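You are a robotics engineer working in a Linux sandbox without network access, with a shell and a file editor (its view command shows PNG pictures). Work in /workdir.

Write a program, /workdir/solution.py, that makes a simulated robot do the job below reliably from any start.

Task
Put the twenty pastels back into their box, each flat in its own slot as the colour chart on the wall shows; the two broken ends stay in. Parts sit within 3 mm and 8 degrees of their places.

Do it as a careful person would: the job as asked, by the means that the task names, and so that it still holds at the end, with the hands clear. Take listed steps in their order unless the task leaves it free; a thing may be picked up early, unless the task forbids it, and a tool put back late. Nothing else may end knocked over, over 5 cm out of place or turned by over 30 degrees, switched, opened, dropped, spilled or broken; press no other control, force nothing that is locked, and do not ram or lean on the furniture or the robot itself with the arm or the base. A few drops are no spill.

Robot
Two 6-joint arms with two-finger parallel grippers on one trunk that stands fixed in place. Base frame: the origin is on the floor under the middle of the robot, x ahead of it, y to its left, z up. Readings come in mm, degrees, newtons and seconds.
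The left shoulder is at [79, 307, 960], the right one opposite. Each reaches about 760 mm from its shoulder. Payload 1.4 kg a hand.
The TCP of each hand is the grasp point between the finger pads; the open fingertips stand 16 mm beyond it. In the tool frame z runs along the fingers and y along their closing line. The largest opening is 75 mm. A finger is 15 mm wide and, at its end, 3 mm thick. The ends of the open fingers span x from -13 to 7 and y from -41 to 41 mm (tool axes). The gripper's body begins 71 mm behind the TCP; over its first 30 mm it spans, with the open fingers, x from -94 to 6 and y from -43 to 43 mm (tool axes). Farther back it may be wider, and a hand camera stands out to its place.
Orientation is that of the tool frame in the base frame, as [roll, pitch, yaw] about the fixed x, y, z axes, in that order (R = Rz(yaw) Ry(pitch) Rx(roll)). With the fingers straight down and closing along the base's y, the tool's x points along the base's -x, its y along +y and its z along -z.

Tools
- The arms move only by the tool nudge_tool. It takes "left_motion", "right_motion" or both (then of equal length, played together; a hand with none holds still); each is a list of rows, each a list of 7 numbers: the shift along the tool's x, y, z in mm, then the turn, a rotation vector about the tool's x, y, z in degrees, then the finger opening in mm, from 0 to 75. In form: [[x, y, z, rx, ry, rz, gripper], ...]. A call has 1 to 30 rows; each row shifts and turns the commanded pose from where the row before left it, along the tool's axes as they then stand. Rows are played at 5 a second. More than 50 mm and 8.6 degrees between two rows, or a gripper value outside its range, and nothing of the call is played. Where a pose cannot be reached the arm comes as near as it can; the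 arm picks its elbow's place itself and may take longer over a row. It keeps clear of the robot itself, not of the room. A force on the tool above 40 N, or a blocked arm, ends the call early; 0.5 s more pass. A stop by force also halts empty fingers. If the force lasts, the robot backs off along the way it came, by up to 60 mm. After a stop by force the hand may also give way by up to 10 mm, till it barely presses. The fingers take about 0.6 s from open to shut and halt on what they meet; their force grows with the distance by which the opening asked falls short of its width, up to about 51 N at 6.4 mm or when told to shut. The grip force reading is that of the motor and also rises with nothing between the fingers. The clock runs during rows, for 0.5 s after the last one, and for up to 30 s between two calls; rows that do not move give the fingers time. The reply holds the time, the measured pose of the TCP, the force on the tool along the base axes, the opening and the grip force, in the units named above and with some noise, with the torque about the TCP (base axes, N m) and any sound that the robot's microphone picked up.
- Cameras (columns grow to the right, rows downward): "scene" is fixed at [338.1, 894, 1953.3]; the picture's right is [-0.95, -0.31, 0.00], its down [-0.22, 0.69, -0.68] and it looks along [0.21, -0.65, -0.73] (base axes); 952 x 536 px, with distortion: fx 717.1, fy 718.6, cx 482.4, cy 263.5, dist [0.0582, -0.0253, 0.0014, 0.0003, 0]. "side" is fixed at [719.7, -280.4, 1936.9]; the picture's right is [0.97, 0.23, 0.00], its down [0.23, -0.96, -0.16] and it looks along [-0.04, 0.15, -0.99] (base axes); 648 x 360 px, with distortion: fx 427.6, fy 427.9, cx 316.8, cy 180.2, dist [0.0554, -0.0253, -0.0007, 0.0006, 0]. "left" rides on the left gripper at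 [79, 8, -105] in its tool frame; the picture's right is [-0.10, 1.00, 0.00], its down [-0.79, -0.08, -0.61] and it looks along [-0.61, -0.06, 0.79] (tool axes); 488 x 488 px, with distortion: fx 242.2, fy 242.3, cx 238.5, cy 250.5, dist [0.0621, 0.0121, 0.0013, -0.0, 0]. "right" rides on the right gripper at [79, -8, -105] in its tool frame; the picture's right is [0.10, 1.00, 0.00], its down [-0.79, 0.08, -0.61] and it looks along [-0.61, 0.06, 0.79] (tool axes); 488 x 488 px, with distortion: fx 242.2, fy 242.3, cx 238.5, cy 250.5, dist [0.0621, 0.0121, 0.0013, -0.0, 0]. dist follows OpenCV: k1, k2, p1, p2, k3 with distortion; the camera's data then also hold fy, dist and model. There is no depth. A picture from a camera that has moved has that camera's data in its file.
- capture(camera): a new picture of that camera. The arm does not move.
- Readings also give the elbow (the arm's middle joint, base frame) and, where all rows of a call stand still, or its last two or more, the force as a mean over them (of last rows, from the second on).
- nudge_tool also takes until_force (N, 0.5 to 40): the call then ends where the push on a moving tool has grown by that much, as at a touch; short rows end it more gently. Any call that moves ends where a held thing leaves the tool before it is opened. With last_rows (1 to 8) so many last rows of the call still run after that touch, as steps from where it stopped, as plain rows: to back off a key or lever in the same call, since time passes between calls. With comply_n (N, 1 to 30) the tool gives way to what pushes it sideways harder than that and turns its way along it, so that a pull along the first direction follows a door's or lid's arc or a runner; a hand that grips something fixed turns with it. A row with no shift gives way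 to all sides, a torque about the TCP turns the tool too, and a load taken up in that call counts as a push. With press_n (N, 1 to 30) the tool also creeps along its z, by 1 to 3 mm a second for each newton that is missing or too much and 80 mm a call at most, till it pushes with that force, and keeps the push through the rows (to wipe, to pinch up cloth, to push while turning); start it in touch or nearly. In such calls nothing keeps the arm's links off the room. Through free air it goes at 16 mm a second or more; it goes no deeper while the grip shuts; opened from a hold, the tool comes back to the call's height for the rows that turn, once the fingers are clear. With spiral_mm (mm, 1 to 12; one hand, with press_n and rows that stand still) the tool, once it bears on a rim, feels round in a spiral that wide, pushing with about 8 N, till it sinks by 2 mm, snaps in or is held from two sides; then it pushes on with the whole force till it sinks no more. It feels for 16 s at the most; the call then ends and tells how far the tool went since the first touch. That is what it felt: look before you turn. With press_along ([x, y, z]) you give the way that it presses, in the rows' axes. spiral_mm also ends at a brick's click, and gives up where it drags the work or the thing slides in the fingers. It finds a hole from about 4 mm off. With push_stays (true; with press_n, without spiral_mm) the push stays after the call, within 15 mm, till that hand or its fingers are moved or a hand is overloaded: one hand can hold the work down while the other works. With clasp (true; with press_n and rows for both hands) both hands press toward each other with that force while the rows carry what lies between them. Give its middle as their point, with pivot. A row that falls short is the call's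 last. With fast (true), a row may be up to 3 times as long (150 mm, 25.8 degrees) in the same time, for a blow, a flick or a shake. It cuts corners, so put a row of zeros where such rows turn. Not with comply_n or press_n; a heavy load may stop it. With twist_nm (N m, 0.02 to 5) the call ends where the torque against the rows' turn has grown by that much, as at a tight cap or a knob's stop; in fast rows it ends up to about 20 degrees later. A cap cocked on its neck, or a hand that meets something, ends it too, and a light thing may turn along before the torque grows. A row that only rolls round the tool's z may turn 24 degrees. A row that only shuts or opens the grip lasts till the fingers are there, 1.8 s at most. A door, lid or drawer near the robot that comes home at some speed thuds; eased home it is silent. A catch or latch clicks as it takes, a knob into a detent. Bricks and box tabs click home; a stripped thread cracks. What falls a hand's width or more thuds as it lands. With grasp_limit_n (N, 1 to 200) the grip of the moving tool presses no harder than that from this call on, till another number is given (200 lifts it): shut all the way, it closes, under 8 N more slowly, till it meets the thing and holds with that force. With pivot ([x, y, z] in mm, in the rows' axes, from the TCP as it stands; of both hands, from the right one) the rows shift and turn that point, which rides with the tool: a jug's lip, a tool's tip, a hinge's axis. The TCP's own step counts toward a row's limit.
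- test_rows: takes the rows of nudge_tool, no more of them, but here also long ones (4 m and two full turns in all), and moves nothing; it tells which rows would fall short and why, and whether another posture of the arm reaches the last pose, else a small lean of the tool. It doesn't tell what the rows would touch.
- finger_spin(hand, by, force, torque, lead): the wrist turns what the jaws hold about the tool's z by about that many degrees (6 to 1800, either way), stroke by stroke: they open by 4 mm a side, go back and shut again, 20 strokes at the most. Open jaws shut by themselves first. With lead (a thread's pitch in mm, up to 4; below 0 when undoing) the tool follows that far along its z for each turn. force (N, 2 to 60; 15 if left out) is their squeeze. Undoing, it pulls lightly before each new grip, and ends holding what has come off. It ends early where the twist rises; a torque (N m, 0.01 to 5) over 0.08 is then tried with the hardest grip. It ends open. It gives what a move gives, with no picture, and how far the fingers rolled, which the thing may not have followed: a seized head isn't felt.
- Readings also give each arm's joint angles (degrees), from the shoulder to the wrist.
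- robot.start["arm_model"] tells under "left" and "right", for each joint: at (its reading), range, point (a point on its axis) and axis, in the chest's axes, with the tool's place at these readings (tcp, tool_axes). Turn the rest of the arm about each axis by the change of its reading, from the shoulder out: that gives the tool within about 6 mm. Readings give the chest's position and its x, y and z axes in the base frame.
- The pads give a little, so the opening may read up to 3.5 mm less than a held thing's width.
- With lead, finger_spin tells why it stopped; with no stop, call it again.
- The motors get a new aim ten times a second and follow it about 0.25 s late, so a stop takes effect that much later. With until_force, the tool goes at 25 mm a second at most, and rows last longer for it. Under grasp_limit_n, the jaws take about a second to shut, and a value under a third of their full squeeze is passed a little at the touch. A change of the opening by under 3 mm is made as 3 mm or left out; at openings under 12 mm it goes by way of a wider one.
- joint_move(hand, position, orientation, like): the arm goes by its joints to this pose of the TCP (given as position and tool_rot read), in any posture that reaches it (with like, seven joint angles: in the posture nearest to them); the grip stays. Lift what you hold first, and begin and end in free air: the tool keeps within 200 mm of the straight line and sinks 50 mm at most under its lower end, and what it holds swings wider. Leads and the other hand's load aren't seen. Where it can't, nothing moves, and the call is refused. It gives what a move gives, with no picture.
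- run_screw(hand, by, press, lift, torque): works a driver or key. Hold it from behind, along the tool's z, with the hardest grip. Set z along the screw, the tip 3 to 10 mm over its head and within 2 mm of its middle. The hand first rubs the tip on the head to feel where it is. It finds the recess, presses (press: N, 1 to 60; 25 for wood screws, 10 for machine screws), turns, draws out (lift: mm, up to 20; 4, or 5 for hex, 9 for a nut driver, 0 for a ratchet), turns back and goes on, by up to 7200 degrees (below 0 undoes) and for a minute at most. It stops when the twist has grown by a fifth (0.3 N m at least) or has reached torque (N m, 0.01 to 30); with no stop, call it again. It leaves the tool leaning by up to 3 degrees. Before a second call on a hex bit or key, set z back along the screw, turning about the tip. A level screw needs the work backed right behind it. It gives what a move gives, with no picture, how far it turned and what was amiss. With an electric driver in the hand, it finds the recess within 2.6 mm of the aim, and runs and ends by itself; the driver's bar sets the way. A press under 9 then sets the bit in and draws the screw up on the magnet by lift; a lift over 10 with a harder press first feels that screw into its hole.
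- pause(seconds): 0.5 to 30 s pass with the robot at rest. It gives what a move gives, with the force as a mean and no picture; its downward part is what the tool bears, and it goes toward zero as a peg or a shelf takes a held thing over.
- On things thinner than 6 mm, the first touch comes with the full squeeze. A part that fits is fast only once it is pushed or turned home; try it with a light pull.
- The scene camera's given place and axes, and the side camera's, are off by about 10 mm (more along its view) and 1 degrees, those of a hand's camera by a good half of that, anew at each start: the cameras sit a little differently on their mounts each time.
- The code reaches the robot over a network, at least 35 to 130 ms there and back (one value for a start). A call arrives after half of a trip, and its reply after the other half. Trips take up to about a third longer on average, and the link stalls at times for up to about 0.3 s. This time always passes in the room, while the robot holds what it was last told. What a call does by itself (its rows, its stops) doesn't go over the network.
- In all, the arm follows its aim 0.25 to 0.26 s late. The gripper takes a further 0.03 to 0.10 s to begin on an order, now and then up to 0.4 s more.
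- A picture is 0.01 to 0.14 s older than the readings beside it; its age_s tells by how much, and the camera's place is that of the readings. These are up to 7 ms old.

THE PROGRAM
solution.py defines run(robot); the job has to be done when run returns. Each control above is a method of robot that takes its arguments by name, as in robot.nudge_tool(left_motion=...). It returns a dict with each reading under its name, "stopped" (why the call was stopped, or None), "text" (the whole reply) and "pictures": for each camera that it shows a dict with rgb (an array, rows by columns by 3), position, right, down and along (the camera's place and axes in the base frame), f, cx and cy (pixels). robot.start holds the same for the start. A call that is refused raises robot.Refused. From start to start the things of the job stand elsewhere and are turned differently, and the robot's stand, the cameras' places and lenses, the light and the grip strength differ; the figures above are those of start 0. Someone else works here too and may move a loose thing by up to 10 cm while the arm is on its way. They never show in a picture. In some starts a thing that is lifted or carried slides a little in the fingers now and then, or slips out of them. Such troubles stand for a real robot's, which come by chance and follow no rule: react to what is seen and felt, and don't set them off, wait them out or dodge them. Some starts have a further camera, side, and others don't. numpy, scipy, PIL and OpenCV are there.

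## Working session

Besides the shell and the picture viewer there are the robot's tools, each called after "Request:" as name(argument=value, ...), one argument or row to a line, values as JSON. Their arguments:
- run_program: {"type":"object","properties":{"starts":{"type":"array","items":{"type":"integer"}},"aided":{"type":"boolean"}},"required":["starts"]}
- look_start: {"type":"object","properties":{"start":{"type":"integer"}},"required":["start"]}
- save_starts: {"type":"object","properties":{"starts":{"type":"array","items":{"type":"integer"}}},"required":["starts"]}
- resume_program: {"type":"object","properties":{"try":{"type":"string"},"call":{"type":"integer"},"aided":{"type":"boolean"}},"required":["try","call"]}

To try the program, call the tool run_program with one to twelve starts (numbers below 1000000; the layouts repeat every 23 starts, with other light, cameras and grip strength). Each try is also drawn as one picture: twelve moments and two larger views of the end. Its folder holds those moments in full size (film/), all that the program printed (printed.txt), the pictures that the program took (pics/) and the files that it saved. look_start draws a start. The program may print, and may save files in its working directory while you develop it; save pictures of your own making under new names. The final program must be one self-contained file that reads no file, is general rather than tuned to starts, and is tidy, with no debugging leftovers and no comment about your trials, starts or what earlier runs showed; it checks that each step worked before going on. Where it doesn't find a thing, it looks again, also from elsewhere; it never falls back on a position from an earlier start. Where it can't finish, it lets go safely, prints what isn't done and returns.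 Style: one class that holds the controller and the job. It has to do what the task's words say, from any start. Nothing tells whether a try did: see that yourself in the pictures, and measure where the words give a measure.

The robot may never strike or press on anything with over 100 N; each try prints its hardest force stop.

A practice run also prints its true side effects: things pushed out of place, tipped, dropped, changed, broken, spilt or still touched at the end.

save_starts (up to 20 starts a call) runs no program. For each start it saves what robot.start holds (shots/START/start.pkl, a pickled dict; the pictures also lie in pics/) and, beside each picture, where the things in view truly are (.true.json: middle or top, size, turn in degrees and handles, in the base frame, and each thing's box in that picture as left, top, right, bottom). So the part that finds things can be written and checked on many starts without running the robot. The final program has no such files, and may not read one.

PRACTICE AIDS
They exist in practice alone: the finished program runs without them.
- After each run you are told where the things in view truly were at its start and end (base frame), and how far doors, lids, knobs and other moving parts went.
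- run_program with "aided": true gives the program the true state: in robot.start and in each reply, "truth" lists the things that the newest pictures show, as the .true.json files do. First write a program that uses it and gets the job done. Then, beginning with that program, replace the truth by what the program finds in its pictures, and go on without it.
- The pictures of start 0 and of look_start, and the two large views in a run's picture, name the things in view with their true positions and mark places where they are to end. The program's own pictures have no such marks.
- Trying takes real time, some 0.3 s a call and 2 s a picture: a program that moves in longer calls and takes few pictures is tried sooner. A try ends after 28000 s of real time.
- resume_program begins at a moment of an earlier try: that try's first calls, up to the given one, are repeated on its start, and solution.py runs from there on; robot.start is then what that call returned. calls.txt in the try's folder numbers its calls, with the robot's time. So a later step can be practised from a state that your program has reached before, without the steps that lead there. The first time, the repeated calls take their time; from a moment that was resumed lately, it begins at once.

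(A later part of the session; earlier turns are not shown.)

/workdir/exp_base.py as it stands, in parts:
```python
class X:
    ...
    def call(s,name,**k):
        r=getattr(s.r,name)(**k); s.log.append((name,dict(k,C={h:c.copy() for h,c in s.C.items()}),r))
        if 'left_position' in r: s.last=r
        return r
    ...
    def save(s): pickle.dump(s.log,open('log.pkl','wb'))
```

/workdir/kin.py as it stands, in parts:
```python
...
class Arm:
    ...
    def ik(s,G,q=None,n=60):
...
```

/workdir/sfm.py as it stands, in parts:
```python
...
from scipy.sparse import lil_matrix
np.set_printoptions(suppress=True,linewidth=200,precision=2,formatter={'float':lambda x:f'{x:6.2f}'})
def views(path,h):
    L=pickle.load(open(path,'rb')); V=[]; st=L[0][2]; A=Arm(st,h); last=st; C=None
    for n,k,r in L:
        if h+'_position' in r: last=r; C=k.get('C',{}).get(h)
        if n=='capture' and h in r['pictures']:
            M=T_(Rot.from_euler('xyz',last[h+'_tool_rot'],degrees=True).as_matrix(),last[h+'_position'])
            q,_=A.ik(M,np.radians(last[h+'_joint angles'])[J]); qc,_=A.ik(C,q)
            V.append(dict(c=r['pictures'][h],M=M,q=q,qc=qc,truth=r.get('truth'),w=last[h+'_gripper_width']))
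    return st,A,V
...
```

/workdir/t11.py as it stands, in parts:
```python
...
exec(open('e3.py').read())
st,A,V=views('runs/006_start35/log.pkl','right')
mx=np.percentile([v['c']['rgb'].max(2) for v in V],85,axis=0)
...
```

Request:
run_program(
  starts=[101,102,103,104,105,106,107,108],
  aided=true,
)

```text
start 101: the program ran to its end; ended at 95 s after 56 calls; force stops 0; side effects: none; picture: runs/007_start101/film.png
truly, at the start (base frame, mm): black pastel middle [467.0, 229.0, 765.0], turned -158.0 degrees; dark grey pastel middle [453.0, -170.0, 765.0], turned -102.0 degrees; umber pastel middle [552.0, 43.0, 765.0], turned -4.0 degrees; navy blue pastel middle [467.0, 39.0, 765.0], turned -18.0 degrees; royal blue pastel middle [458.0, -84.0, 765.0], turned 135.0 degrees; sky blue pastel middle [400.0, -21.0, 765.0], turned -162.0 degrees; dark green pastel middle [533.0, 180.0, 765.0], turned 15.0 degrees; teal pastel middle [527.0, -343.0, 765.0], turned 160.0 degrees; light green pastel middle [525.0, -92.0, 765.0], turned -16.0 degrees; yellow pastel middle [604.0, 196.0, 765.0], turned 44.0 degrees; dark brown pastel middle [604.0, -388.0, 765.0], turned 25.0 degrees; sienna pastel middle [520.0, -200.0, 765.0], turned -126.0 degrees; violet pastel middle [511.0, 96.0, 765.0], turned -178.0 degrees; magenta pastel middle [398.0, 91.0, 765.0], turned 90.0 degrees; red pastel middle [560.0, -255.0, 765.0], turned -164.0 degrees; dark orange pastel middle [547.0, 237.0, 765.0], turned 118.0 degrees
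truly, at the end (base frame, mm): black pastel middle [467.0, 229.0, 765.0], turned -158.0 degrees; dark grey pastel middle [453.0, -170.0, 765.0], turned -102.0 degrees; umber pastel middle [552.0, 43.0, 765.0], turned -4.0 degrees; navy blue pastel middle [467.0, 39.0, 765.0], turned -18.0 degrees; royal blue pastel middle [458.0, -84.0, 765.0], turned 135.0 degrees; sky blue pastel middle [400.0, -21.0, 765.0], turned -162.0 degrees; dark green pastel middle [533.0, 180.0, 765.0], turned 15.0 degrees; teal pastel middle [527.0, -343.0, 765.0], turned 160.0 degrees; light green pastel middle [525.0, -92.0, 765.0], turned -16.0 degrees; yellow pastel middle [604.0, 196.0, 765.0], turned 44.0 degrees; dark brown pastel middle [604.0, -388.0, 765.0], turned 25.0 degrees; sienna pastel middle [520.0, -200.0, 765.0], turned -126.0 degrees; violet pastel middle [511.0, 96.0, 765.0], turned -178.0 degrees; magenta pastel middle [398.0, 91.0, 765.0], turned 90.0 degrees; red pastel middle [560.0, -255.0, 765.0], turned -164.0 degrees; dark orange pastel middle [547.0, 237.0, 765.0], turned 118.0 degrees

start 102: the program ran to its end; ended at 98 s after 56 calls; force stops 0; side effects: none; picture: runs/007_start102/film.png
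truly, at the start (base frame, mm): black pastel middle [487.0, 240.0, 765.0], turned -3.0 degrees; dark grey pastel middle [415.0, -290.0, 765.0], turned -38.0 degrees; umber pastel middle [474.0, 314.0, 765.0], turned -112.0 degrees; navy blue pastel middle [409.0, -31.0, 765.0], turned 123.0 degrees; royal blue pastel middle [432.0, -100.0, 765.0], turned -90.0 degrees; sky blue pastel middle [503.0, 192.0, 765.0], turned -162.0 degrees; dark green pastel middle [353.0, 308.0, 765.0], turned 16.0 degrees; teal pastel middle [439.0, -200.0, 765.0], turned -122.0 degrees; light green pastel middle [476.0, 15.0, 765.0], turned 33.0 degrees; yellow pastel middle [306.0, 218.0, 765.0], turned -40.0 degrees; dark brown pastel middle [347.0, -26.0, 765.0], turned -153.0 degrees; sienna pastel middle [343.0, -274.0, 765.0], turned -140.0 degrees; violet pastel middle [490.0, -266.0, 765.0], turned -176.0 degrees; magenta pastel middle [475.0, 133.0, 765.0], turned -43.0 degrees; red pastel middle [365.0, -128.0, 765.0], turned -151.0 degrees; dark orange pastel middle [372.0, 218.0, 765.0], turned -88.0 degrees
truly, at the end (base frame, mm): black pastel middle [487.0, 240.0, 765.0], turned -3.0 degrees; dark grey pastel middle [415.0, -290.0, 765.0], turned -38.0 degrees; umber pastel middle [474.0, 314.0, 765.0], turned -112.0 degrees; navy blue pastel middle [409.0, -31.0, 765.0], turned 123.0 degrees; royal blue pastel middle [432.0, -100.0, 765.0], turned -90.0 degrees; sky blue pastel middle [503.0, 192.0, 765.0], turned -162.0 degrees; dark green pastel middle [353.0, 308.0, 765.0], turned 16.0 degrees; teal pastel middle [439.0, -200.0, 765.0], turned -122.0 degrees; light green pastel middle [476.0, 15.0, 765.0], turned 33.0 degrees; yellow pastel middle [306.0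, 218.0, 765.0], turned -40.0 degrees; dark brown pastel middle [347.0, -26.0, 765.0], turned -153.0 degrees; sienna pastel middle [343.0, -274.0, 765.0], turned -140.0 degrees; violet pastel middle [490.0, -266.0, 765.0], turned -176.0 degrees; magenta pastel middle [475.0, 133.0, 765.0], turned -43.0 degrees; red pastel middle [365.0, -128.0, 765.0], turned -151.0 degrees; dark orange pastel middle [372.0, 218.0, 765.0], turned -88.0 degrees

start 103: the program ran to its end; ended at 96 s after 56 calls; force stops 0; side effects: none; picture: runs/007_start103/film.png
truly, at the start (base frame, mm): black pastel middle [383.0, 156.0, 765.0], turned 90.0 degrees; dark grey pastel middle [511.0, -253.0, 765.0], turned -27.0 degrees; umber pastel middle [492.0, -110.0, 765.0], turned 131.0 degrees; navy blue pastel middle [344.0, -70.0, 765.0], turned -129.0 degrees; royal blue pastel middle [519.0, -205.0, 765.0], turned 13.0 degrees; sky blue pastel middle [373.0, -273.0, 765.0], turned -69.0 degrees; dark green pastel middle [393.0, 286.0, 765.0], turned 109.0 degrees; teal pastel middle [436.0, 28.0, 765.0], turned 80.0 degrees; light green pastel middle [502.0, -33.0, 765.0], turned -54.0 degrees; yellow pastel middle [420.0, 188.0, 765.0], turned 101.0 degrees; dark brown pastel middle [426.0, -136.0, 765.0], turned 170.0 degrees; sienna pastel middle [348.0, -160.0, 765.0], turned -167.0 degrees; violet pastel middle [544.0, -377.0, 765.0], turned 106.0 degrees; magenta pastel middle [554.0, 149.0, 765.0], turned 58.0 degrees; red pastel middle [495.0, -322.0, 765.0], turned 80.0 degrees; dark orange pastel middle [437.0, 110.0, 765.0], turned 171.0 degrees
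truly, at the end (base frame, mm): black pastel middle [383.0, 156.0, 765.0], turned 90.0 degrees; dark grey pastel middle [511.0, -253.0, 765.0], turned -27.0 degrees; umber pastel middle [492.0, -110.0, 765.0], turned 131.0 degrees; navy blue pastel middle [344.0, -70.0, 765.0], turned -129.0 degrees; royal blue pastel middle [519.0, -205.0, 765.0], turned 13.0 degrees; sky blue pastel middle [373.0, -273.0, 765.0], turned -69.0 degrees; dark green pastel middle [393.0, 286.0, 765.0], turned 109.0 degrees; teal pastel middle [436.0, 28.0, 765.0], turned 80.0 degrees; light green pastel middle [502.0, -33.0, 765.0], turned -54.0 degrees; yellow pastel middle [420.0, 188.0, 765.0], turned 101.0 degrees; dark brown pastel middle [426.0, -136.0, 765.0], turned 170.0 degrees; sienna pastel middle [348.0, -160.0, 765.0], turned -167.0 degrees; violet pastel middle [544.0, -377.0, 765.0], turned 106.0 degrees; magenta pastel middle [554.0, 149.0, 765.0], turned 58.0 degrees; red pastel middle [495.0, -322.0, 765.0], turned 80.0 degrees; dark orange pastel middle [437.0, 110.0, 765.0], turned 171.0 degrees

start 104: the program ran to its end; ended at 91 s after 56 calls; force stops 0; side effects: none; picture: runs/007_start104/film.png
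truly, at the start (base frame, mm): black pastel middle [550.0, 159.0, 765.0], turned -91.0 degrees; dark grey pastel middle [477.0, 69.0, 765.0], turned 71.0 degrees; umber pastel middle [560.0, 28.0, 765.0], turned -1.0 degrees; navy blue pastel middle [554.0, -298.0, 765.0], turned -147.0 degrees; royal blue pastel middle [492.0, -322.0, 765.0], turned 122.0 degrees; sky blue pastel middle [568.0, -24.0, 765.0], turned -66.0 degrees; dark green pastel middle [393.0, 126.0, 765.0], turned 131.0 degrees; teal pastel middle [424.0, -368.0, 765.0], turned 65.0 degrees; light green pastel middle [458.0, -485.0, 765.0], turned 110.0 degrees; yellow pastel middle [499.0, -145.0, 765.0], turned -20.0 degrees; dark brown pastel middle [573.0, -393.0, 765.0], turned -53.0 degrees; sienna pastel middle [596.0, -476.0, 765.0], turned -69.0 degrees; violet pastel middle [508.0, -20.0, 765.0], turned 80.0 degrees; magenta pastel middle [535.0, 81.0, 765.0], turned 97.0 degrees; red pastel middle [538.0, -462.0, 765.0], turned 116.0 degrees; dark orange pastel middle [453.0, -77.0, 765.0], turned 119.0 degrees
truly, at the end (base frame, mm): black pastel middle [550.0, 159.0, 765.0], turned -91.0 degrees; dark grey pastel middle [477.0, 69.0, 765.0], turned 71.0 degrees; umber pastel middle [560.0, 28.0, 765.0], turned -1.0 degrees; navy blue pastel middle [554.0, -298.0, 765.0], turned -147.0 degrees; royal blue pastel middle [492.0, -322.0, 765.0], turned 122.0 degrees; sky blue pastel middle [568.0, -24.0, 765.0], turned -66.0 degrees; dark green pastel middle [393.0, 126.0, 765.0], turned 131.0 degrees; teal pastel middle [424.0, -368.0, 765.0], turned 65.0 degrees; light green pastel middle [458.0, -485.0, 765.0], turned 110.0 degrees; yellow pastel middle [499.0, -145.0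, 765.0], turned -20.0 degrees; dark brown pastel middle [573.0, -393.0, 765.0], turned -53.0 degrees; sienna pastel middle [596.0, -476.0, 765.0], turned -69.0 degrees; violet pastel middle [508.0, -20.0, 765.0], turned 80.0 degrees; magenta pastel middle [535.0, 81.0, 765.0], turned 97.0 degrees; red pastel middle [538.0, -462.0, 765.0], turned 116.0 degrees; dark orange pastel middle [453.0, -77.0, 765.0], turned 119.0 degrees

start 105: the program ran to its end; ended at 97 s after 56 calls; force stops 0; side effects: none; picture: runs/007_start105/film.png
truly, at the start (base frame, mm): black pastel middle [386.0, 81.0, 765.0], turned -45.0 degrees; dark grey pastel middle [540.0, 109.0, 765.0], turned -64.0 degrees; umber pastel middle [503.0, 187.0, 765.0], turned -35.0 degrees; navy blue pastel middle [375.0, -176.0, 765.0], turned -133.0 degrees; royal blue pastel middle [494.0, 1.0, 765.0], turned 83.0 degrees; sky blue pastel middle [466.0, -120.0, 765.0], turned -78.0 degrees; dark green pastel middle [399.0, 255.0, 765.0], turned 46.0 degrees; teal pastel middle [440.0, -312.0, 765.0], turned 150.0 degrees; light green pastel middle [525.0, 38.0, 765.0], turned -88.0 degrees; yellow pastel middle [438.0, 326.0, 765.0], turned 79.0 degrees; dark brown pastel middle [441.0, 144.0, 765.0], turned 178.0 degrees; sienna pastel middle [506.0, -333.0, 765.0], turned -48.0 degrees; violet pastel middle [459.0, -230.0, 765.0], turned -58.0 degrees; magenta pastel middle [490.0, 257.0, 765.0], turned 129.0 degrees; red pastel middle [433.0, -49.0, 765.0], turned -55.0 degrees; dark orange pastel middle [386.0, -86.0, 765.0], turned -92.0 degrees
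truly, at the end (base frame, mm): black pastel middle [386.0, 81.0, 765.0], turned -45.0 degrees; dark grey pastel middle [540.0, 109.0, 765.0], turned -64.0 degrees; umber pastel middle [503.0, 187.0, 765.0], turned -35.0 degrees; navy blue pastel middle [375.0, -176.0, 765.0], turned -133.0 degrees; royal blue pastel middle [494.0, 1.0, 765.0], turned 83.0 degrees; sky blue pastel middle [466.0, -120.0, 765.0], turned -78.0 degrees; dark green pastel middle [399.0, 255.0, 765.0], turned 46.0 degrees; teal pastel middle [440.0, -312.0, 765.0], turned 150.0 degrees; light green pastel middle [525.0, 38.0, 765.0], turned -88.0 degrees; yellow pastel middle [438.0, 326.0, 765.0], turned 79.0 degrees; dark brown pastel middle [441.0, 144.0, 765.0], turned 178.0 degrees; sienna pastel middle [506.0, -333.0, 765.0], turned -48.0 degrees; violet pastel middle [459.0, -230.0, 765.0], turned -58.0 degrees; magenta pastel middle [490.0, 257.0, 765.0], turned 129.0 degrees; red pastel middle [433.0, -49.0, 765.0], turned -55.0 degrees; dark orange pastel middle [386.0, -86.0, 765.0], turned -92.0 degrees

start 106: the program ran to its end; ended at 90 s after 56 calls; force stops 0; side effects: none; picture: runs/007_start106/film.png
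truly, at the start (base frame, mm): black pastel middle [525.0, 138.0, 765.0], turned 50.0 degrees; dark grey pastel middle [550.0, 24.0, 765.0], turned 25.0 degrees; umber pastel middle [464.0, -145.0, 765.0], turned -102.0 degrees; navy blue pastel middle [600.0, 114.0, 765.0], turned 80.0 degrees; royal blue pastel middle [416.0, 87.0, 765.0], turned 56.0 degrees; sky blue pastel middle [602.0, 210.0, 765.0], turned -91.0 degrees; dark green pastel middle [447.0, -14.0, 765.0], turned -48.0 degrees; teal pastel middle [530.0, -135.0, 765.0], turned -84.0 degrees; light green pastel middle [550.0, -209.0, 765.0], turned -87.0 degrees; yellow pastel middle [430.0, 282.0, 765.0], turned 51.0 degrees; dark brown pastel middle [505.0, -63.0, 765.0], turned -128.0 degrees; sienna pastel middle [579.0, -335.0, 765.0], turned -155.0 degrees; violet pastel middle [391.0, -241.0, 765.0], turned -71.0 degrees; magenta pastel middle [407.0, -109.0, 765.0], turned -11.0 degrees; red pastel middle [489.0, -316.0, 765.0], turned 163.0 degrees; dark orange pastel middle [405.0, 187.0, 765.0], turned -157.0 degrees
truly, at the end (base frame, mm): black pastel middle [525.0, 138.0, 765.0], turned 50.0 degrees; dark grey pastel middle [550.0, 24.0, 765.0], turned 25.0 degrees; umber pastel middle [464.0, -145.0, 765.0], turned -102.0 degrees; navy blue pastel middle [600.0, 114.0, 765.0], turned 80.0 degrees; royal blue pastel middle [416.0, 87.0, 765.0], turned 56.0 degrees; sky blue pastel middle [602.0, 210.0, 765.0], turned -91.0 degrees; dark green pastel middle [447.0, -14.0, 765.0], turned -48.0 degrees; teal pastel middle [530.0, -135.0, 765.0], turned -84.0 degrees; light green pastel middle [550.0, -209.0, 765.0], turned -87.0 degrees; yellow pastel middle [430.0, 282.0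, 765.0], turned 51.0 degrees; dark brown pastel middle [505.0, -63.0, 765.0], turned -128.0 degrees; sienna pastel middle [579.0, -335.0, 765.0], turned -155.0 degrees; violet pastel middle [391.0, -241.0, 765.0], turned -71.0 degrees; magenta pastel middle [407.0, -109.0, 765.0], turned -11.0 degrees; red pastel middle [489.0, -316.0, 765.0], turned 163.0 degrees; dark orange pastel middle [405.0, 187.0, 765.0], turned -157.0 degrees

start 107: the program ran to its end; ended at 94 s after 56 calls; force stops 0; side effects: none; picture: runs/007_start107/film.png
truly, at the start (base frame, mm): black pastel middle [498.0, 201.0, 765.0], turned -4.0 degrees; dark grey pastel middle [501.0, -179.0, 765.0], turned -95.0 degrees; umber pastel middle [459.0, 375.0, 765.0], turned -58.0 degrees; navy blue pastel middle [371.0, -103.0, 765.0], turned -146.0 degrees; royal blue pastel middle [336.0, 102.0, 765.0], turned 164.0 degrees; sky blue pastel middle [367.0, -50.0, 765.0], turned 23.0 degrees; dark green pastel middle [370.0, 377.0, 765.0], turned -51.0 degrees; teal pastel middle [548.0, -280.0, 765.0], turned -89.0 degrees; light green pastel middle [443.0, -284.0, 765.0], turned 114.0 degrees; yellow pastel middle [399.0, 266.0, 765.0], turned -159.0 degrees; dark brown pastel middle [552.0, 145.0, 765.0], turned -6.0 degrees; sienna pastel middle [504.0, -108.0, 765.0], turned -130.0 degrees; violet pastel middle [518.0, -43.0, 765.0], turned -98.0 degrees; magenta pastel middle [467.0, 305.0, 765.0], turned -95.0 degrees; red pastel middle [501.0, 53.0, 765.0], turned -105.0 degrees; dark orange pastel middle [521.0, 320.0, 765.0], turned -163.0 degrees
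truly, at the end (base frame, mm): black pastel middle [498.0, 201.0, 765.0], turned -4.0 degrees; dark grey pastel middle [501.0, -179.0, 765.0], turned -95.0 degrees; umber pastel middle [459.0, 375.0, 765.0], turned -58.0 degrees; navy blue pastel middle [371.0, -103.0, 765.0], turned -146.0 degrees; royal blue pastel middle [336.0, 102.0, 765.0], turned 164.0 degrees; sky blue pastel middle [367.0, -50.0, 765.0], turned 23.0 degrees; dark green pastel middle [370.0, 377.0, 765.0], turned -51.0 degrees; teal pastel middle [548.0, -280.0, 765.0], turned -89.0 degrees; light green pastel middle [443.0, -284.0, 765.0], turned 114.0 degrees; yellow pastel middle [399.0, 266.0, 765.0], turned -159.0 degrees; dark brown pastel middle [552.0, 145.0, 765.0], turned -6.0 degrees; sienna pastel middle [504.0, -108.0, 765.0], turned -130.0 degrees; violet pastel middle [518.0, -43.0, 765.0], turned -98.0 degrees; magenta pastel middle [467.0, 305.0, 765.0], turned -95.0 degrees; red pastel middle [501.0, 53.0, 765.0], turned -105.0 degrees; dark orange pastel middle [521.0, 320.0, 765.0], turned -163.0 degrees

start 108: the program ran to its end; ended at 95 s after 56 calls; force stops 0; side effects: none; picture: runs/007_start108/film.png
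truly, at the start (base frame, mm): black pastel middle [409.0, 223.0, 765.0], turned -68.0 degrees; dark grey pastel middle [303.0, -434.0, 765.0], turned 46.0 degrees; umber pastel middle [434.0, -112.0, 765.0], turned -120.0 degrees; navy blue pastel middle [337.0, 209.0, 765.0], turned 16.0 degrees; royal blue pastel middle [392.0, -254.0, 765.0], turned -164.0 degrees; sky blue pastel middle [334.0, -174.0, 765.0], turned -9.0 degrees; dark green pastel middle [440.0, -51.0, 765.0], turned -10.0 degrees; teal pastel middle [315.0, -271.0, 765.0], turned -46.0 degrees; light green pastel middle [326.0, -356.0, 765.0], turned -71.0 degrees; yellow pastel middle [493.0, 45.0, 765.0], turned 94.0 degrees; dark brown pastel middle [474.0, -397.0, 765.0], turned -131.0 degrees; sienna pastel middle [394.0, -432.0, 765.0], turned 22.0 degrees; violet pastel middle [336.0, -127.0, 765.0], turned 149.0 degrees; magenta pastel middle [503.0, 188.0, 765.0], turned 50.0 degrees; red pastel middle [470.0, -263.0, 765.0], turned 70.0 degrees; dark orange pastel middle [342.0, 6.0, 765.0], turned 56.0 degrees
truly, at the end (base frame, mm): black pastel middle [409.0, 223.0, 765.0], turned -68.0 degrees; dark grey pastel middle [303.0, -434.0, 765.0], turned 46.0 degrees; umber pastel middle [434.0, -112.0, 765.0], turned -120.0 degrees; navy blue pastel middle [337.0, 209.0, 765.0], turned 16.0 degrees; royal blue pastel middle [392.0, -254.0, 765.0], turned -164.0 degrees; sky blue pastel middle [334.0, -174.0, 765.0], turned -9.0 degrees; dark green pastel middle [440.0, -51.0, 765.0], turned -10.0 degrees; teal pastel middle [315.0, -271.0, 765.0], turned -46.0 degrees; light green pastel middle [326.0, -356.0, 765.0], turned -71.0 degrees; yellow pastel middle [493.0, 45.0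, 765.0], turned 94.0 degrees; dark brown pastel middle [474.0, -397.0, 765.0], turned -131.0 degrees; sienna pastel middle [394.0, -432.0, 765.0], turned 22.0 degrees; violet pastel middle [336.0, -127.0, 765.0], turned 149.0 degrees; magenta pastel middle [503.0, 188.0, 765.0], turned 50.0 degrees; red pastel middle [470.0, -263.0, 765.0], turned 70.0 degrees; dark orange pastel middle [342.0, 6.0, 765.0], turned 56.0 degrees
```

```bash
cd /workdir && ls runs
```

```text
003_start17
004_start17
005_start0
005_start35
006_start0
006_start35
007_start101
007_start102
007_start103
007_start104
007_start105
007_start106
007_start107
007_start108
```

```bash
cd /workdir
cat > p0_head.py <<'E'
"""Put twenty pastels back into their box, each into the slot that the colour chart gives it."""
from types import SimpleNamespace as Record

import cv2
import numpy as np
from scipy.ndimage import map_coordinates
from scipy.optimize import linear_sum_assignment
from scipy.spatial.transform import Rotation

HANDS = ('left', 'right')
JOINTS = [0, 1, 3, 4, 5, 6]     # the readings that belong to real joints
TABLE = 760.0                   # the calibration makes this the height of the table top
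DOWN = np.diag([-1.0, 1.0, -1.0])


def turn(vector):
    return cv2.Rodrigues(np.asarray(vector, float))[0]


def turn_of(matrix):
    return Rotation.from_matrix(matrix).as_rotvec()


def frame(rotation=np.eye(3), position=(0, 0, 0)):
    result = np.eye(4)
    result[:3, :3], result[:3, 3] = rotation, position
    return result


def twist(values):
    """Frame from a shift in mm and a rotation vector in degrees."""
    return frame(turn(np.radians(values[3:])), values[:3])


def flat(x, y, yaw, z=TABLE):
    return twist([x, y, z, 0, 0, yaw])


def yaw_of(pose):
    return np.degrees(np.arctan2(pose[1, 0], pose[0, 0]))


def apply(pose, points):
    return np.asarray(points, float) @ pose[:3, :3].T + pose[:3, 3]


def inverse(pose):
    return frame(pose[:3, :3].T, -pose[:3, :3].T @ pose[:3, 3])


def tool_pose(position, yaw, lean=0.0, roll=0.0):
    """Fingers down; at yaw 0 the camera is on the robot's side and a lean points the fingers away from it."""
    return frame(Rotation.from_euler('ZYX', [yaw, -lean, roll], degrees=True).as_matrix() @ DOWN, position)


def fit(residuals, x, scale, rounds, steps=1e-3):
    """Gauss-Newton; residuals(x) gives the data's misfit, weighted against outliers, and the priors' misfit."""
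    x = np.array(x, float)
    for width in np.broadcast_to(scale, rounds):
        data, prior = residuals(x)
        now = np.r_[data, prior]
        slope = np.array([(np.concatenate(residuals(x + step)) - now) / steps for step in steps * np.eye(len(x))])
        weight = np.r_[1 / (1 + (data / width) ** 2), np.ones(len(prior))]
        x -= np.linalg.solve((slope * weight) @ slope.T, (slope * weight) @ now)
    return x


class PastelJob:
E
cat > p1_arm.py <<'E'
    # ------------------------------------------------------------------ kinematics

    def make_arm(self, hand):
        start = self.robot.start
        model = start['arm_model'][hand]
        axes, origin = np.array(start['chest axes']).T, np.array(start['chest position'])
        axis = np.array(model['axis'])[JOINTS] @ axes.T
        arm = Record(hand=hand, side=1 if hand == 'left' else -1, at=np.array(model['at'])[JOINTS],
                     limits=np.array(model['range'], float)[JOINTS],
                     point=np.array(model['point'])[JOINTS] @ axes.T + origin,
                     axis=axis / np.linalg.norm(axis, axis=1)[:, None],
                     tool=frame(Rotation.from_matrix(axes @ np.array(model['tool_axes']).T).as_matrix(),
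                                axes @ np.array(model['tcp']) + origin),
                     errors=np.zeros(len(ERROR_SPREAD)), opening=75.0)
        picture = start['pictures'][hand]
        view = frame(Rotation.from_matrix(np.array([picture[k] for k in ('right', 'down', 'along')]).T).as_matrix(),
                     picture['position'])
        arm.mount = inverse(self.read_pose(arm, start)) @ view
        arm.grip = inverse(arm.mount) @ frame(position=(0, 0, TIP))
        arm.focal = np.array([picture['f'], picture.get('fy', picture['f'])])
        arm.centre = np.array([picture['cx'], picture['cy']])
        arm.dist = np.array(picture.get('dist', np.zeros(5)), float)
        arm.q = arm.aim = self.read_joints(arm, start)
        return arm

    @staticmethod
    def read_pose(arm, reply):
        return frame(Rotation.from_euler('xyz', reply[arm.hand + '_tool_rot'], degrees=True).as_matrix(),
                     reply[arm.hand + '_position'])

    def read_joints(self, arm, reply):
        """Joint angles, refined by the pose reading, which has finer steps."""
        coarse = np.array(reply[arm.hand + '_joint angles'])[JOINTS]
        pose = self.read_pose(arm, reply)
        end, points, axes = self.chain(arm, coarse)
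        slope = self.jacobian(end, points, axes)
        return coarse + np.linalg.solve(slope.T @ slope + 0.5 * np.eye(6), slope.T @ self.gap(end, pose))

    @staticmethod
    def chain(arm, q):
        """The tool's pose as the motors read it, with a point on each joint's axis and that axis."""
        rotation, shift, points, axes = np.eye(3), np.zeros(3), [], []
        for point, axis, angle in zip(arm.point, arm.axis, np.radians(q - arm.at)):
            points.append(rotation @ point + shift)
            axes.append(rotation @ axis)
            rotation = rotation @ turn(axis * angle)
            shift = points[-1] - rotation @ point
        return frame(rotation, shift) @ arm.tool, np.array(points), np.array(axes)

    @staticmethod
    def jacobian(end, points, axes):
        return np.radians(np.vstack([np.cross(axes, end[:3, 3] - points).T, 200 * axes.T]))

    @staticmethod
    def gap(pose, goal):
        return np.r_[goal[:3, 3] - pose[:3, 3], 200 * turn_of(goal[:3, :3] @ pose[:3, :3].T)]

    def camera_pose(self, arm, q, slack=np.zeros(6), errors=None):
        """Where the hand camera truly is: the readings corrected for offsets, sag, backlash and mounting."""
        base, offsets, mount, sag, backlash = np.split(arm.errors if errors is None else errors, [6, 10, 16, 19])
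        shoulder, elbow, wrist = np.sin(np.radians(np.cumsum(q[1:4])))
        load = np.array([0.55 * shoulder + 0.35 * elbow + 0.1 * wrist, 0.75 * elbow + 0.25 * wrist, wrist])
        true = q + np.r_[0, offsets, 0] + np.r_[0, sag * load, 0, 0] + backlash * slack
        foot = frame(position=arm.point[0])
        return foot @ twist(base) @ inverse(foot) @ self.chain(arm, true)[0] @ arm.mount @ twist(mount)

E
cat > p2_calib.py <<'E'
    # ------------------------------------------------------------------ camera geometry

    @staticmethod
    def pixels(view, points):
        """Pixel positions of points of the room."""
        local = (np.asarray(points, float) - view.pose[:3, 3]) @ view.pose[:3, :3]
        n = np.clip(local[..., :2] / np.maximum(local[..., 2:], 1.0), -3, 3)
        k1, k2, p1, p2, _ = view.arm.dist
        x, y = n[..., 0], n[..., 1]
        r2 = x * x + y * y
        gain = 1 + k1 * np.minimum(r2, 2.5) + k2 * np.minimum(r2, 2.5) ** 2
        bent = np.stack([x * gain + 2 * p1 * x * y + p2 * (r2 + 2 * x * x),
                         y * gain + 2 * p2 * x * y + p1 * (r2 + 2 * y * y)], -1)
        return bent * view.arm.focal + view.arm.centre

    @staticmethod
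    def rays(arm, pixels):
        """Directions, in the camera's axes, of the rays through these pixels."""
        bent = (np.asarray(pixels, float).reshape(-1, 1, 2) - arm.centre) / arm.focal
        n = cv2.undistortPoints(bent, np.eye(3), arm.dist)[:, 0]
        return np.c_[n, np.ones(len(n))]

    @staticmethod
    def hits(pose, rays, height):
        """Where rays from a camera at this pose meet the level plane of that height."""
        way = rays @ pose[:3, :3].T
        return pose[:3, 3] + way * ((height - pose[2, 3]) / np.minimum(way[:, 2], -1e-3))[:, None]

    def plan_view(self, view, image, plane, size, step):
        """The image laid on a plane: rows along its x, columns along its y, and which of its pixels are in sight."""
        a, b = [np.arange(-half, half + step / 2, step) for half in size]
        grid = apply(plane, np.stack(np.broadcast_arrays(a[:, None], b[None, :], 0.0), -1))
        where = self.pixels(view, grid).astype(np.float32)
        return (cv2.remap(image, where, None, cv2.INTER_CUBIC), cv2.remap(view.clear, where, None, cv2.INTER_NEAREST) > 0,
                grid)

    # ------------------------------------------------------------------ calibration

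    def wood_features(self, view):
        """Marks in the table's grain: their rays, rough places and descriptors."""
        step, half = 0.8, 280
        plane = flat(*view.pose[:2, 3], 0)
        image, clear, _ = self.plan_view(view, view.rgb, plane, (half, half), step)
        image = image.astype(np.float32)
        wood = (clear & (image[..., 0] > 1.4 * image[..., 2]) & (image[..., 0] > 55)).astype(np.float32)
        level = np.log(image[..., :2].sum(2) + 10) * wood
        fine, broad = [cv2.GaussianBlur(level, (0, 0), s) / (cv2.GaussianBlur(wood, (0, 0), s) + 1e-3) for s in (0.9, 8)]
        grain = np.clip(128 + 900 * (fine - broad) * wood, 0, 255).astype(np.uint8)
        marks, descriptors = cv2.SIFT_create(1500, contrastThreshold=0.02, edgeThreshold=15).detectAndCompute(
            grain, cv2.erode(wood.astype(np.uint8), np.ones((11, 11))))
        if len(marks) < 20:
            return None
        places = apply(plane, [((m.pt[1] - 0.25) * step - half, (m.pt[0] - 0.25) * step - half, 0) for m in marks])
        return Record(rays=apply(inverse(view.pose), places), places=places[:, :2], descriptors=descriptors)

    @staticmethod
    def match_features(a, b, gate):
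        near = ((a.places[:, None] - b.places[None]) ** 2).sum(2) < gate ** 2
        found = cv2.BFMatcher().knnMatch(a.descriptors, b.descriptors, 2, near.astype(np.uint8))
        pairs = np.array([(m[0].queryIdx, m[0].trainIdx) for m in found
                          if len(m) == 2 and m[0].distance < 0.8 * m[1].distance])
        if len(pairs) < 12:
            return None
        mapping, good = cv2.findHomography(a.places[pairs[:, 0]], b.places[pairs[:, 1]], cv2.RANSAC, 1.5)
        if mapping is None or good.sum() < 10:
            return None
        pairs = pairs[good[:, 0] > 0]
        return pairs[np.linspace(0, len(pairs) - 1, min(len(pairs), 60)).astype(int)]

    def calibrate(self, views):
        """Fit each arm's errors so that all views agree on where the marks of the wood grain lie."""
        marks = [self.wood_features(view) for view in views]
        owner, rays = [], []
        for i, a in enumerate(marks):
            for j, b in enumerate(marks[:i]):
                pairs = self.match_features(a, b, 80) if a and b else None
                if pairs is not None:
                    owner += [(i, j)] * len(pairs)
                    rays += list(np.stack([a.rays[pairs[:, 0]], b.rays[pairs[:, 1]]], 1))
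        owner, rays = np.array(owner), np.array(rays)

        def misfit(x):
            errors = dict(zip(HANDS, x.reshape(2, -1)))
            poses = np.array([self.camera_pose(v.arm, v.q, v.slack, errors[v.arm.hand]) for v in views])[owner]
            way = np.einsum('nkij,nkj->nki', poses[..., :3, :3], rays)
            way *= (TABLE - poses[..., 2:3, 3]) / way[..., 2:]
            spots = poses[..., :2, 3] + way[..., :2]
            apart = (spots[:, 0] - spots[:, 1]) * 240 / np.linalg.norm(way, axis=2).mean(1)[:, None]
            return apart.ravel(), (PRIOR * (x.reshape(2, -1) - ERROR_MEAN) / ERROR_SPREAD).ravel()

        x = fit(misfit, np.r_[ERROR_MEAN, ERROR_MEAN], [30, 15, 6, 3, 1.5, 1, 0.7, 0.7], 8)
        for arm, errors in zip(self.arms, x.reshape(2, -1)):
            arm.errors = errors
        for view in views:
            view.pose = self.camera_pose(view.arm, view.q, view.slack)
        self.dbg = owner, misfit(x)[0]
        return np.median(np.abs(misfit(x)[0]))

E
cat > consts.py <<'E'
TIP=16.0
PRIOR=2.0
ERROR_SPREAD=np.r_[3,3,5,1,1,1, 2,2,3,3, 5,5,5,1,1,3, 1,1,.5, [.2]*6]
ERROR_MEAN=np.zeros(25)
E
cat > dev.py <<'E'
import pickle,sys,time,glob,os
from PIL import Image
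def source():
    parts=sorted(glob.glob('/workdir/p[0-9]*_*.py')); s=open(parts[0]).read()
    s=s.replace("\n\n\ndef turn(vector)","\n"+open('/workdir/consts.py').read()+"\n\ndef turn(vector)",1)
    return s+''.join(open(p).read() for p in parts[1:])
open('/workdir/v/_src.py','w').write(source()); exec(compile(source(),'/workdir/v/_src.py','exec'))
np.set_printoptions(suppress=True,linewidth=220,formatter={'float':lambda x:f'{x:6.2f}'})
def oldlog(path):
    L=pickle.load(open(path+'/log.pkl','rb')); j=PastelJob.__new__(PastelJob); j.robot=Record(start=L[0][2]); j.arms=[j.make_arm(h) for h in HANDS]
    import kin
    V=[]; last=L[0][2]; C=None; A={h:kin.Arm(last,h) for h in HANDS}
    for n,k,r in L:
        if 'left_position' in r: last=r; C=k.get('C')
        for a in j.arms:
            if n=='capture' and a.hand in r['pictures']:
                q=j.read_joints(a,last); qc=np.degrees(A[a.hand].ik(C[a.hand],np.radians(q))[0]); sl=np.tanh((q-qc)/.3)
                V.append(Record(arm=a,q=q,slack=sl,rgb=r['pictures'][a.hand]['rgb'],pose=j.camera_pose(a,q),truth=r.get('truth'),width=last[a.hand+'_gripper_width']))
    for a in j.arms:
        W=[v for v in V if v.arm is a and v.width>70]
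        mx=np.percentile([v.rgb.max(2) for v in W],85,axis=0); free=cv2.erode((mx>80).astype(np.uint8),np.ones((9,9))); free[340:]=0
        for v in V:
            if v.arm is a: v.clear=free
    return j,V
def show(ims,name='a',cols=None):
    if isinstance(ims,list):
        cols=cols or len(ims); ims=ims+[ims[0]*0]*(-len(ims)%cols); ims=np.vstack([np.hstack(ims[i:i+cols]) for i in range(0,len(ims),cols)])
    Image.fromarray(np.clip(ims,0,255).astype(np.uint8)).save(f'/workdir/v/{name}.png')
RUNS=[f'runs/007_start{s}' for s in range(101,109)]+['runs/006_start0','runs/006_start35']
E
cat > t12.py <<'E'
from dev import *
for r in RUNS:
    j,V=oldlog(r); W=[v for v in V if v.width>70][:24]; t=time.time(); m=j.calibrate(W); o,res=j.dbg
    print(r,round(m,2),round(time.time()-t),len(o),np.bincount(o.ravel(),minlength=24).tolist())
    for a in j.arms: print(a.errors)
    pickle.dump([a.errors for a in j.arms],open(r+'/err.pkl','wb'))
E
python3 t12.py
```

```text
runs/007_start101 0.31 13 9171 [545, 336, 1067, 1060, 981, 775, 1034, 1005, 600, 887, 586, 899, 337, 284, 968, 960, 867, 753, 905, 905, 493, 838, 361, 896]
[ -1.29   0.66   4.65   0.07  -1.77  -0.75   2.50  -0.02  -2.04  -0.93  -5.26   4.89  -3.08  -0.44   0.70  -0.85   0.32  -0.98   0.98   0.21   0.07   0.01   0.02   0.07   0.09]
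[  1.29  -0.66   3.70   0.08  -1.52  -0.69   1.15  -0.03   0.19   1.29  -6.48   2.94  -4.51  -0.74  -0.33   0.14   0.58   1.05   0.76   0.20   0.14   0.06   0.09   0.06   0.12]
runs/007_start102 1.01 12 7525 [438, 351, 940, 945, 870, 415, 921, 773, 578, 811, 536, 843, 255, 260, 819, 846, 739, 191, 793, 837, 357, 619, 289, 624]
[ -3.69   2.17  18.17   1.13   1.32  -1.59  -6.86   2.62  -7.27  -1.67   9.44  -3.72  27.05   0.85  -1.16   1.89   3.77   2.39   0.09   0.08   0.04  -0.14   0.41   0.31  -0.04]
[  3.69  -2.17 -10.67   0.13  -1.32  -1.71   4.81  -4.51   7.42   0.96  -0.08   3.92  -4.30  -0.60  -0.22   0.11  -0.49  -0.63  -0.70   0.33   0.01   0.01  -0.03   0.03  -0.08]
runs/007_start103 0.31 13 8397 [346, 276, 897, 952, 804, 647, 943, 986, 593, 741, 436, 785, 456, 360, 990, 865, 887, 631, 1055, 771, 496, 664, 409, 804]
[  2.78  -1.48  -5.49   0.13  -0.57   1.45  -0.30  -0.51   3.06   2.57  -3.81   5.81  14.47  -0.53   0.39  -1.64   0.61   0.65   0.92   0.23   0.12   0.02   0.09   0.04   0.03]
[ -2.78   1.48  -1.65   0.02  -1.44   2.15   0.87   0.09  -3.23   0.27  -6.57  -0.38  -4.97  -0.26  -0.14  -0.35   0.67  -0.63   0.83   0.23   0.04   0.03  -0.03   0.06  -0.00]
runs/007_start104 0.34 13 8921 [345, 268, 1029, 992, 885, 716, 939, 899, 586, 933, 552, 757, 429, 300, 1047, 953, 895, 741, 966, 905, 549, 755, 478, 923]
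[ -2.09  -2.30   5.85   0.13  -0.43  -1.82   1.33  -0.47  -0.24   1.92   9.12   2.33  -0.94   0.32  -2.90   3.91  -0.03   0.37   1.00   0.28   0.10   0.05   0.05   0.14   0.05]
[  2.09   2.30  -7.74  -0.08  -0.84  -0.39   0.40  -0.31   4.24   1.25  -7.44   2.02  -6.71   0.43   1.45  -2.08   0.77  -0.77   0.81   0.24   0.09   0.06   0.06   0.13   0.06]
runs/007_start105 0.33 13 7191 [304, 267, 879, 816, 783, 280, 836, 766, 440, 778, 378, 752, 300, 264, 804, 837, 813, 244, 820, 770, 476, 692, 349, 734]
[  2.67  -1.91  -1.78   0.16  -0.85   1.41   0.87  -0.13   0.42  -1.23   8.47  -1.48  10.05  -0.48  -0.34   1.21  -0.05   0.92   0.07   0.22   0.05   0.03   0.04   0.09  -0.01]
[ -2.67   1.91   5.22  -0.28  -0.45   1.65   1.25  -0.01  -2.65   1.96  -7.68  -1.78   7.99  -0.56   2.81  -2.83  -0.24  -0.57   0.73   0.28   0.02  -0.02  -0.06   0.16   0.01]
runs/007_start106 0.33 12 8658 [306, 261, 959, 919, 831, 738, 960, 913, 522, 729, 474, 835, 361, 301, 979, 932, 862, 708, 1023, 864, 550, 904, 553, 832]
[  1.51   3.29  -6.59   0.25  -1.43   1.43   0.69   0.82   2.91  -0.50  -1.30  -1.11  -1.65   0.03   2.32  -2.69   0.79  -1.78   1.30   0.20   0.12   0.06   0.08   0.12   0.12]
[ -1.51  -3.29   1.14  -0.07  -0.78   0.60   1.04   0.31  -1.49  -2.61   1.21  -6.86  -4.66   0.18  -0.53  -0.04   0.20  -1.00   1.04   0.19   0.03   0.02  -0.01   0.07   0.11]
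runs/007_start107 0.44 12 9207 [520, 421, 1060, 1024, 971, 789, 1047, 910, 571, 883, 592, 1002, 309, 304, 975, 955, 947, 660, 1033, 932, 557, 655, 431, 866]
[ -2.50   1.84   2.45   0.14  -0.88  -1.73   1.11   0.09   0.05   3.35  -7.32   4.31   1.27  -0.31   1.65  -2.14   0.05  -0.42   0.63   0.24   0.02  -0.03   0.05   0.12   0.04]
[  2.50  -1.84   8.13   0.21  -1.06  -1.32   2.58  -1.15   1.75  -0.71  12.49  -2.52  -6.29   0.12  -1.22   2.20  -0.79   4.23   1.50   0.24   0.33   0.38  -0.18  -0.12  -0.07]
runs/007_start108 0.36 12 8457 [403, 240, 953, 929, 899, 520, 1006, 945, 499, 711, 388, 741, 332, 337, 954, 968, 861, 585, 972, 871, 573, 906, 417, 904]
[  1.63   1.35  -1.65  -0.17  -0.70   1.07   1.03  -0.06   1.03   0.57   0.71   0.93  -2.63   0.26   0.22  -0.70  -0.23   0.02   0.87   0.19   0.08   0.05   0.04   0.11   0.09]
[ -1.63  -1.35   4.08  -0.42  -1.14   0.76   2.43  -0.60  -3.08  -2.68  -4.90   0.95  -1.66  -0.55   2.00  -3.05  -0.45  -0.04   0.34   0.16   0.06   0.02   0.01   0.08   0.06]
runs/006_start0 0.35 13 6871 [395, 628, 782, 670, 936, 757, 551, 371, 322, 526, 486, 418, 371, 624, 754, 705, 980, 756, 484, 453, 408, 461, 471, 433]
[ -1.54   1.49  -6.03   0.34  -1.06  -0.65  -0.21   0.79  -2.69  -1.98  -1.18   4.81  14.51  -0.29   1.45   0.24   1.27  -1.82   0.31   0.25  -0.00  -0.05   0.11   0.06   0.01]
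[  1.54  -1.49  -5.26   0.07  -0.32  -0.96  -0.22   0.42   1.42   1.56   2.73  -2.25  13.13   0.41  -1.24   1.88   0.83  -1.19   0.53   0.21   0.06  -0.02   0.11   0.06   0.05]
runs/006_start35 0.39 13 8738 [557, 762, 913, 910, 1054, 875, 638, 644, 455, 619, 547, 474, 486, 751, 907, 942, 991, 959, 788, 634, 729, 719, 642, 480]
[ -1.79  -1.76   0.57  -0.05  -0.46  -1.56   0.75  -0.14   0.08   2.09   8.44  -2.41 -10.61   0.13  -2.54   3.54   0.12  -0.17   0.69   0.18   0.06  -0.03   0.11   0.06   0.04]
[  1.79   1.76  -0.28   0.30  -0.98  -0.24   2.20  -1.21   3.85   1.50  -3.87   5.20   3.70  -0.61   1.88  -2.07   0.14  -0.46   0.56   0.21   0.06  -0.10   0.06   0.07   0.14]
```

```bash
cd /workdir && cat > t13.py <<'E'
from dev import *
for r in sys.argv[1:]:
    j,V=oldlog(r); W=[v for v in V if v.width>70][:24]; m=j.calibrate(W); o,res=j.dbg; res=np.hypot(*res.reshape(-1,2).T)
    print(r,m); print(np.array([np.median(res[(o==i).any(1)]) for i in range(24)]))
    print([(int(a),int(b),int(((o==(a,b)).all(1)).sum()),round(float(np.median(res[(o==(a,b)).all(1)])),1)) for a,b in np.unique(o,axis=0) if np.median(res[(o==(a,b)).all(1)])>4])
show([cv2.resize(v.rgb[:340],None,fx=.66,fy=.66,interpolation=cv2.INTER_AREA) for v in W],cols=6)
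E
python3 t13.py runs/007_start107 runs/007_start102
```

```text
runs/007_start107 0.4366260438653691
[  1.27   1.41   0.87   0.85   0.98   0.63   0.79   0.87   2.14   1.14   1.24   0.88   0.82   0.72   0.57   0.59   0.59   0.59   0.55   0.59   0.55   0.65   0.92   0.64]
[]
runs/007_start102 1.0123907784632524
[  2.43   3.60   1.57   1.69   1.28   1.23   1.36   1.37   2.66   1.14   1.68   1.44   2.92   2.39   3.18   1.64   2.04   1.73   1.19   1.61   2.82   2.43   1.75   2.93]
[(1, 0, 60, 6.1), (8, 1, 60, 4.8), (10, 7, 11, 45.0), (11, 0, 60, 4.4), (11, 8, 60, 4.3), (13, 12, 60, 4.2), (14, 5, 36, 4.9), (15, 14, 60, 5.0), (17, 14, 23, 4.9), (19, 14, 60, 5.5), (20, 14, 13, 5.3), (21, 19, 60, 4.4), (23, 15, 60, 4.9), (23, 19, 60, 5.7)]
```

View /workdir/v/a.png

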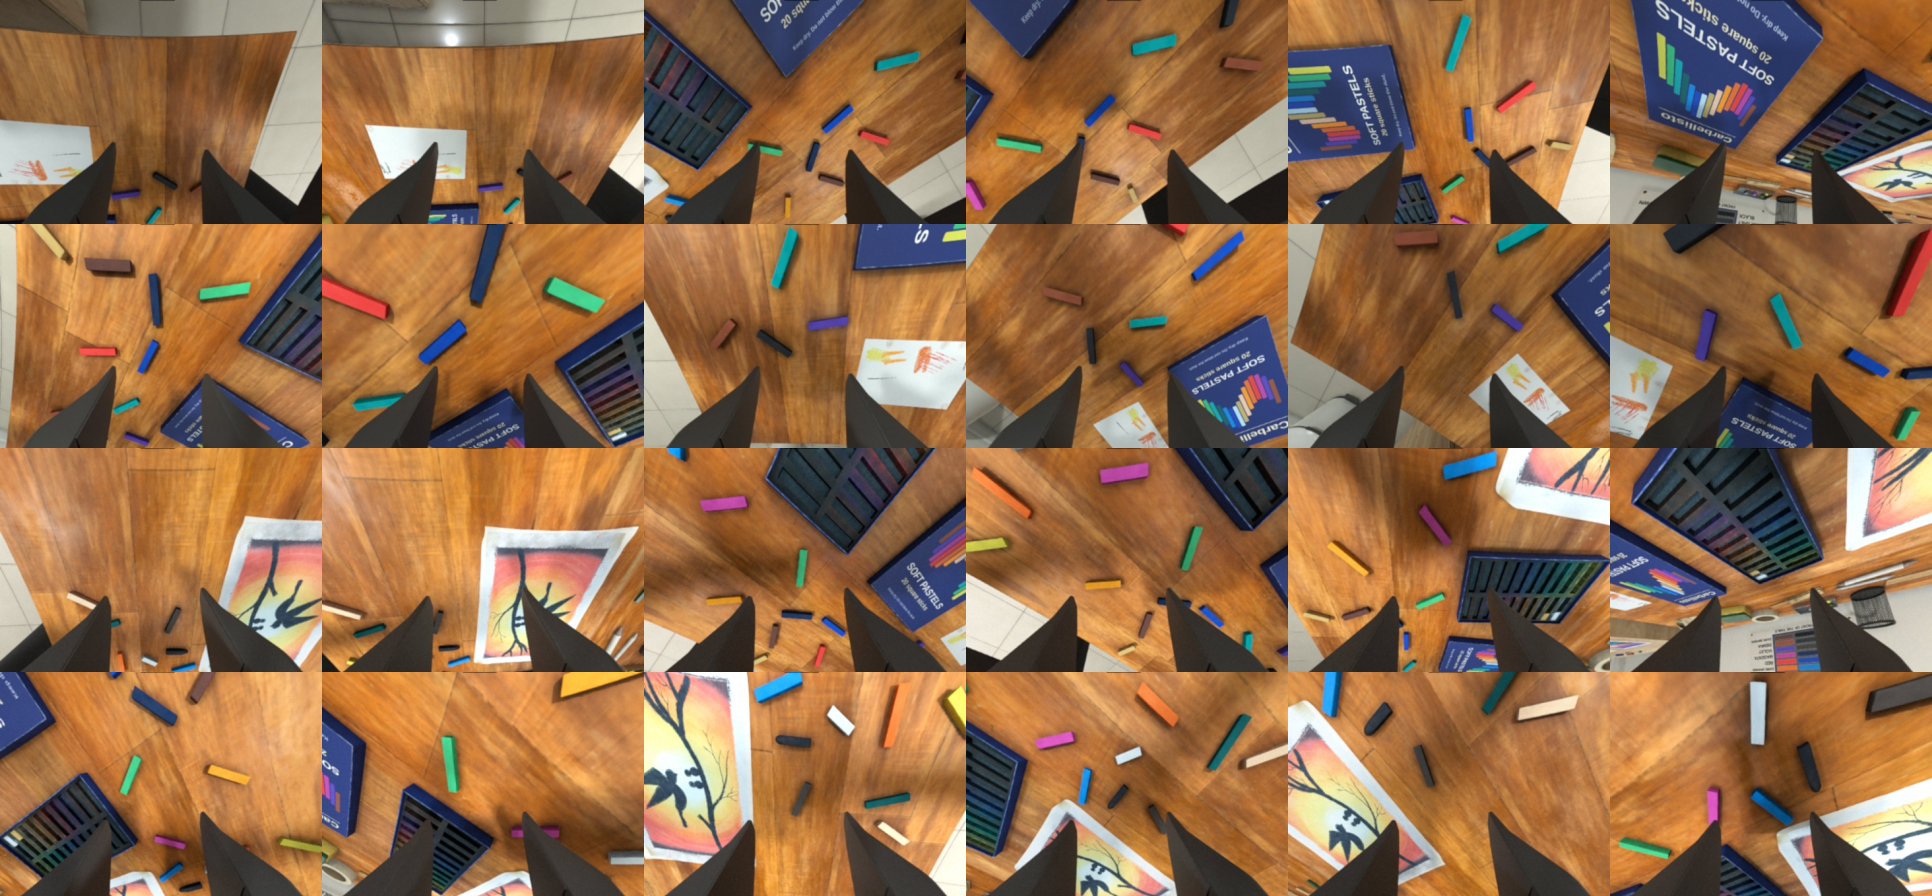

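```bash
cd /workdir && python3 - <<'E'
import pickle,glob
for r in sorted(glob.glob('runs/007*')):
    st=pickle.load(open(r+'/log.pkl','rb'))[0][2]
    for h in ('left','right'):
        p=st['pictures'][h]; print(r[-3:],h,p['f'],p.get('fy'),p['cx'],p['cy'],p.get('dist'),p.get('model'),p['rgb'].shape)
import numpy as np
D=[]
for s in range(23):
    st=pickle.load(open(f'shots/{s}/start.pkl','rb'))
    for h in ('left','right'): p=st['pictures'][h]; D.append([p['f'],*p['dist']])
print(np.min(D,0),np.max(D,0))
E
```

```text
101 left 242.2 242.3 238.5 250.5 [ 0.0621  0.0121  0.0013 -0.      0.    ] radial (488, 488, 3)
101 right 242.2 242.3 238.5 250.5 [ 0.0621  0.0121  0.0013 -0.      0.    ] radial (488, 488, 3)
102 left 242.2 242.3 238.5 250.5 [ 0.0621  0.0121  0.0013 -0.      0.    ] radial (488, 488, 3)
102 right 242.2 242.3 238.5 250.5 [ 0.0621  0.0121  0.0013 -0.      0.    ] radial (488, 488, 3)
103 left 242.2 242.3 238.5 250.5 [ 0.0621  0.0121  0.0013 -0.      0.    ] radial (488, 488, 3)
103 right 242.2 242.3 238.5 250.5 [ 0.0621  0.0121  0.0013 -0.      0.    ] radial (488, 488, 3)
104 left 242.2 242.3 238.5 250.5 [ 0.0621  0.0121  0.0013 -0.      0.    ] radial (488, 488, 3)
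104 right 242.2 242.3 238.5 250.5 [ 0.0621  0.0121  0.0013 -0.      0.    ] radial (488, 488, 3)
105 left 242.2 242.3 238.5 250.5 [ 0.0621  0.0121  0.0013 -0.      0.    ] radial (488, 488, 3)
105 right 242.2 242.3 238.5 250.5 [ 0.0621  0.0121  0.0013 -0.      0.    ] radial (488, 488, 3)
106 left 242.2 242.3 238.5 250.5 [ 0.0621  0.0121  0.0013 -0.      0.    ] radial (488, 488, 3)
106 right 242.2 242.3 238.5 250.5 [ 0.0621  0.0121  0.0013 -0.      0.    ] radial (488, 488, 3)
107 left 242.2 242.3 238.5 250.5 [ 0.0621  0.0121  0.0013 -0.      0.    ] radial (488, 488, 3)
107 right 242.2 242.3 238.5 250.5 [ 0.0621  0.0121  0.0013 -0.      0.    ] radial (488, 488, 3)
108 left 242.2 242.3 238.5 250.5 [ 0.0621  0.0121  0.0013 -0.      0.    ] radial (488, 488, 3)
108 right 242.2 242.3 238.5 250.5 [ 0.0621  0.0121  0.0013 -0.      0.    ] radial (488, 488, 3)
[ 2.422e+02  6.210e-02  1.210e-02  1.300e-03 -0.000e+00  0.000e+00] [ 2.422e+02  6.210e-02  1.210e-02  1.300e-03 -0.000e+00  0.000e+00]
```

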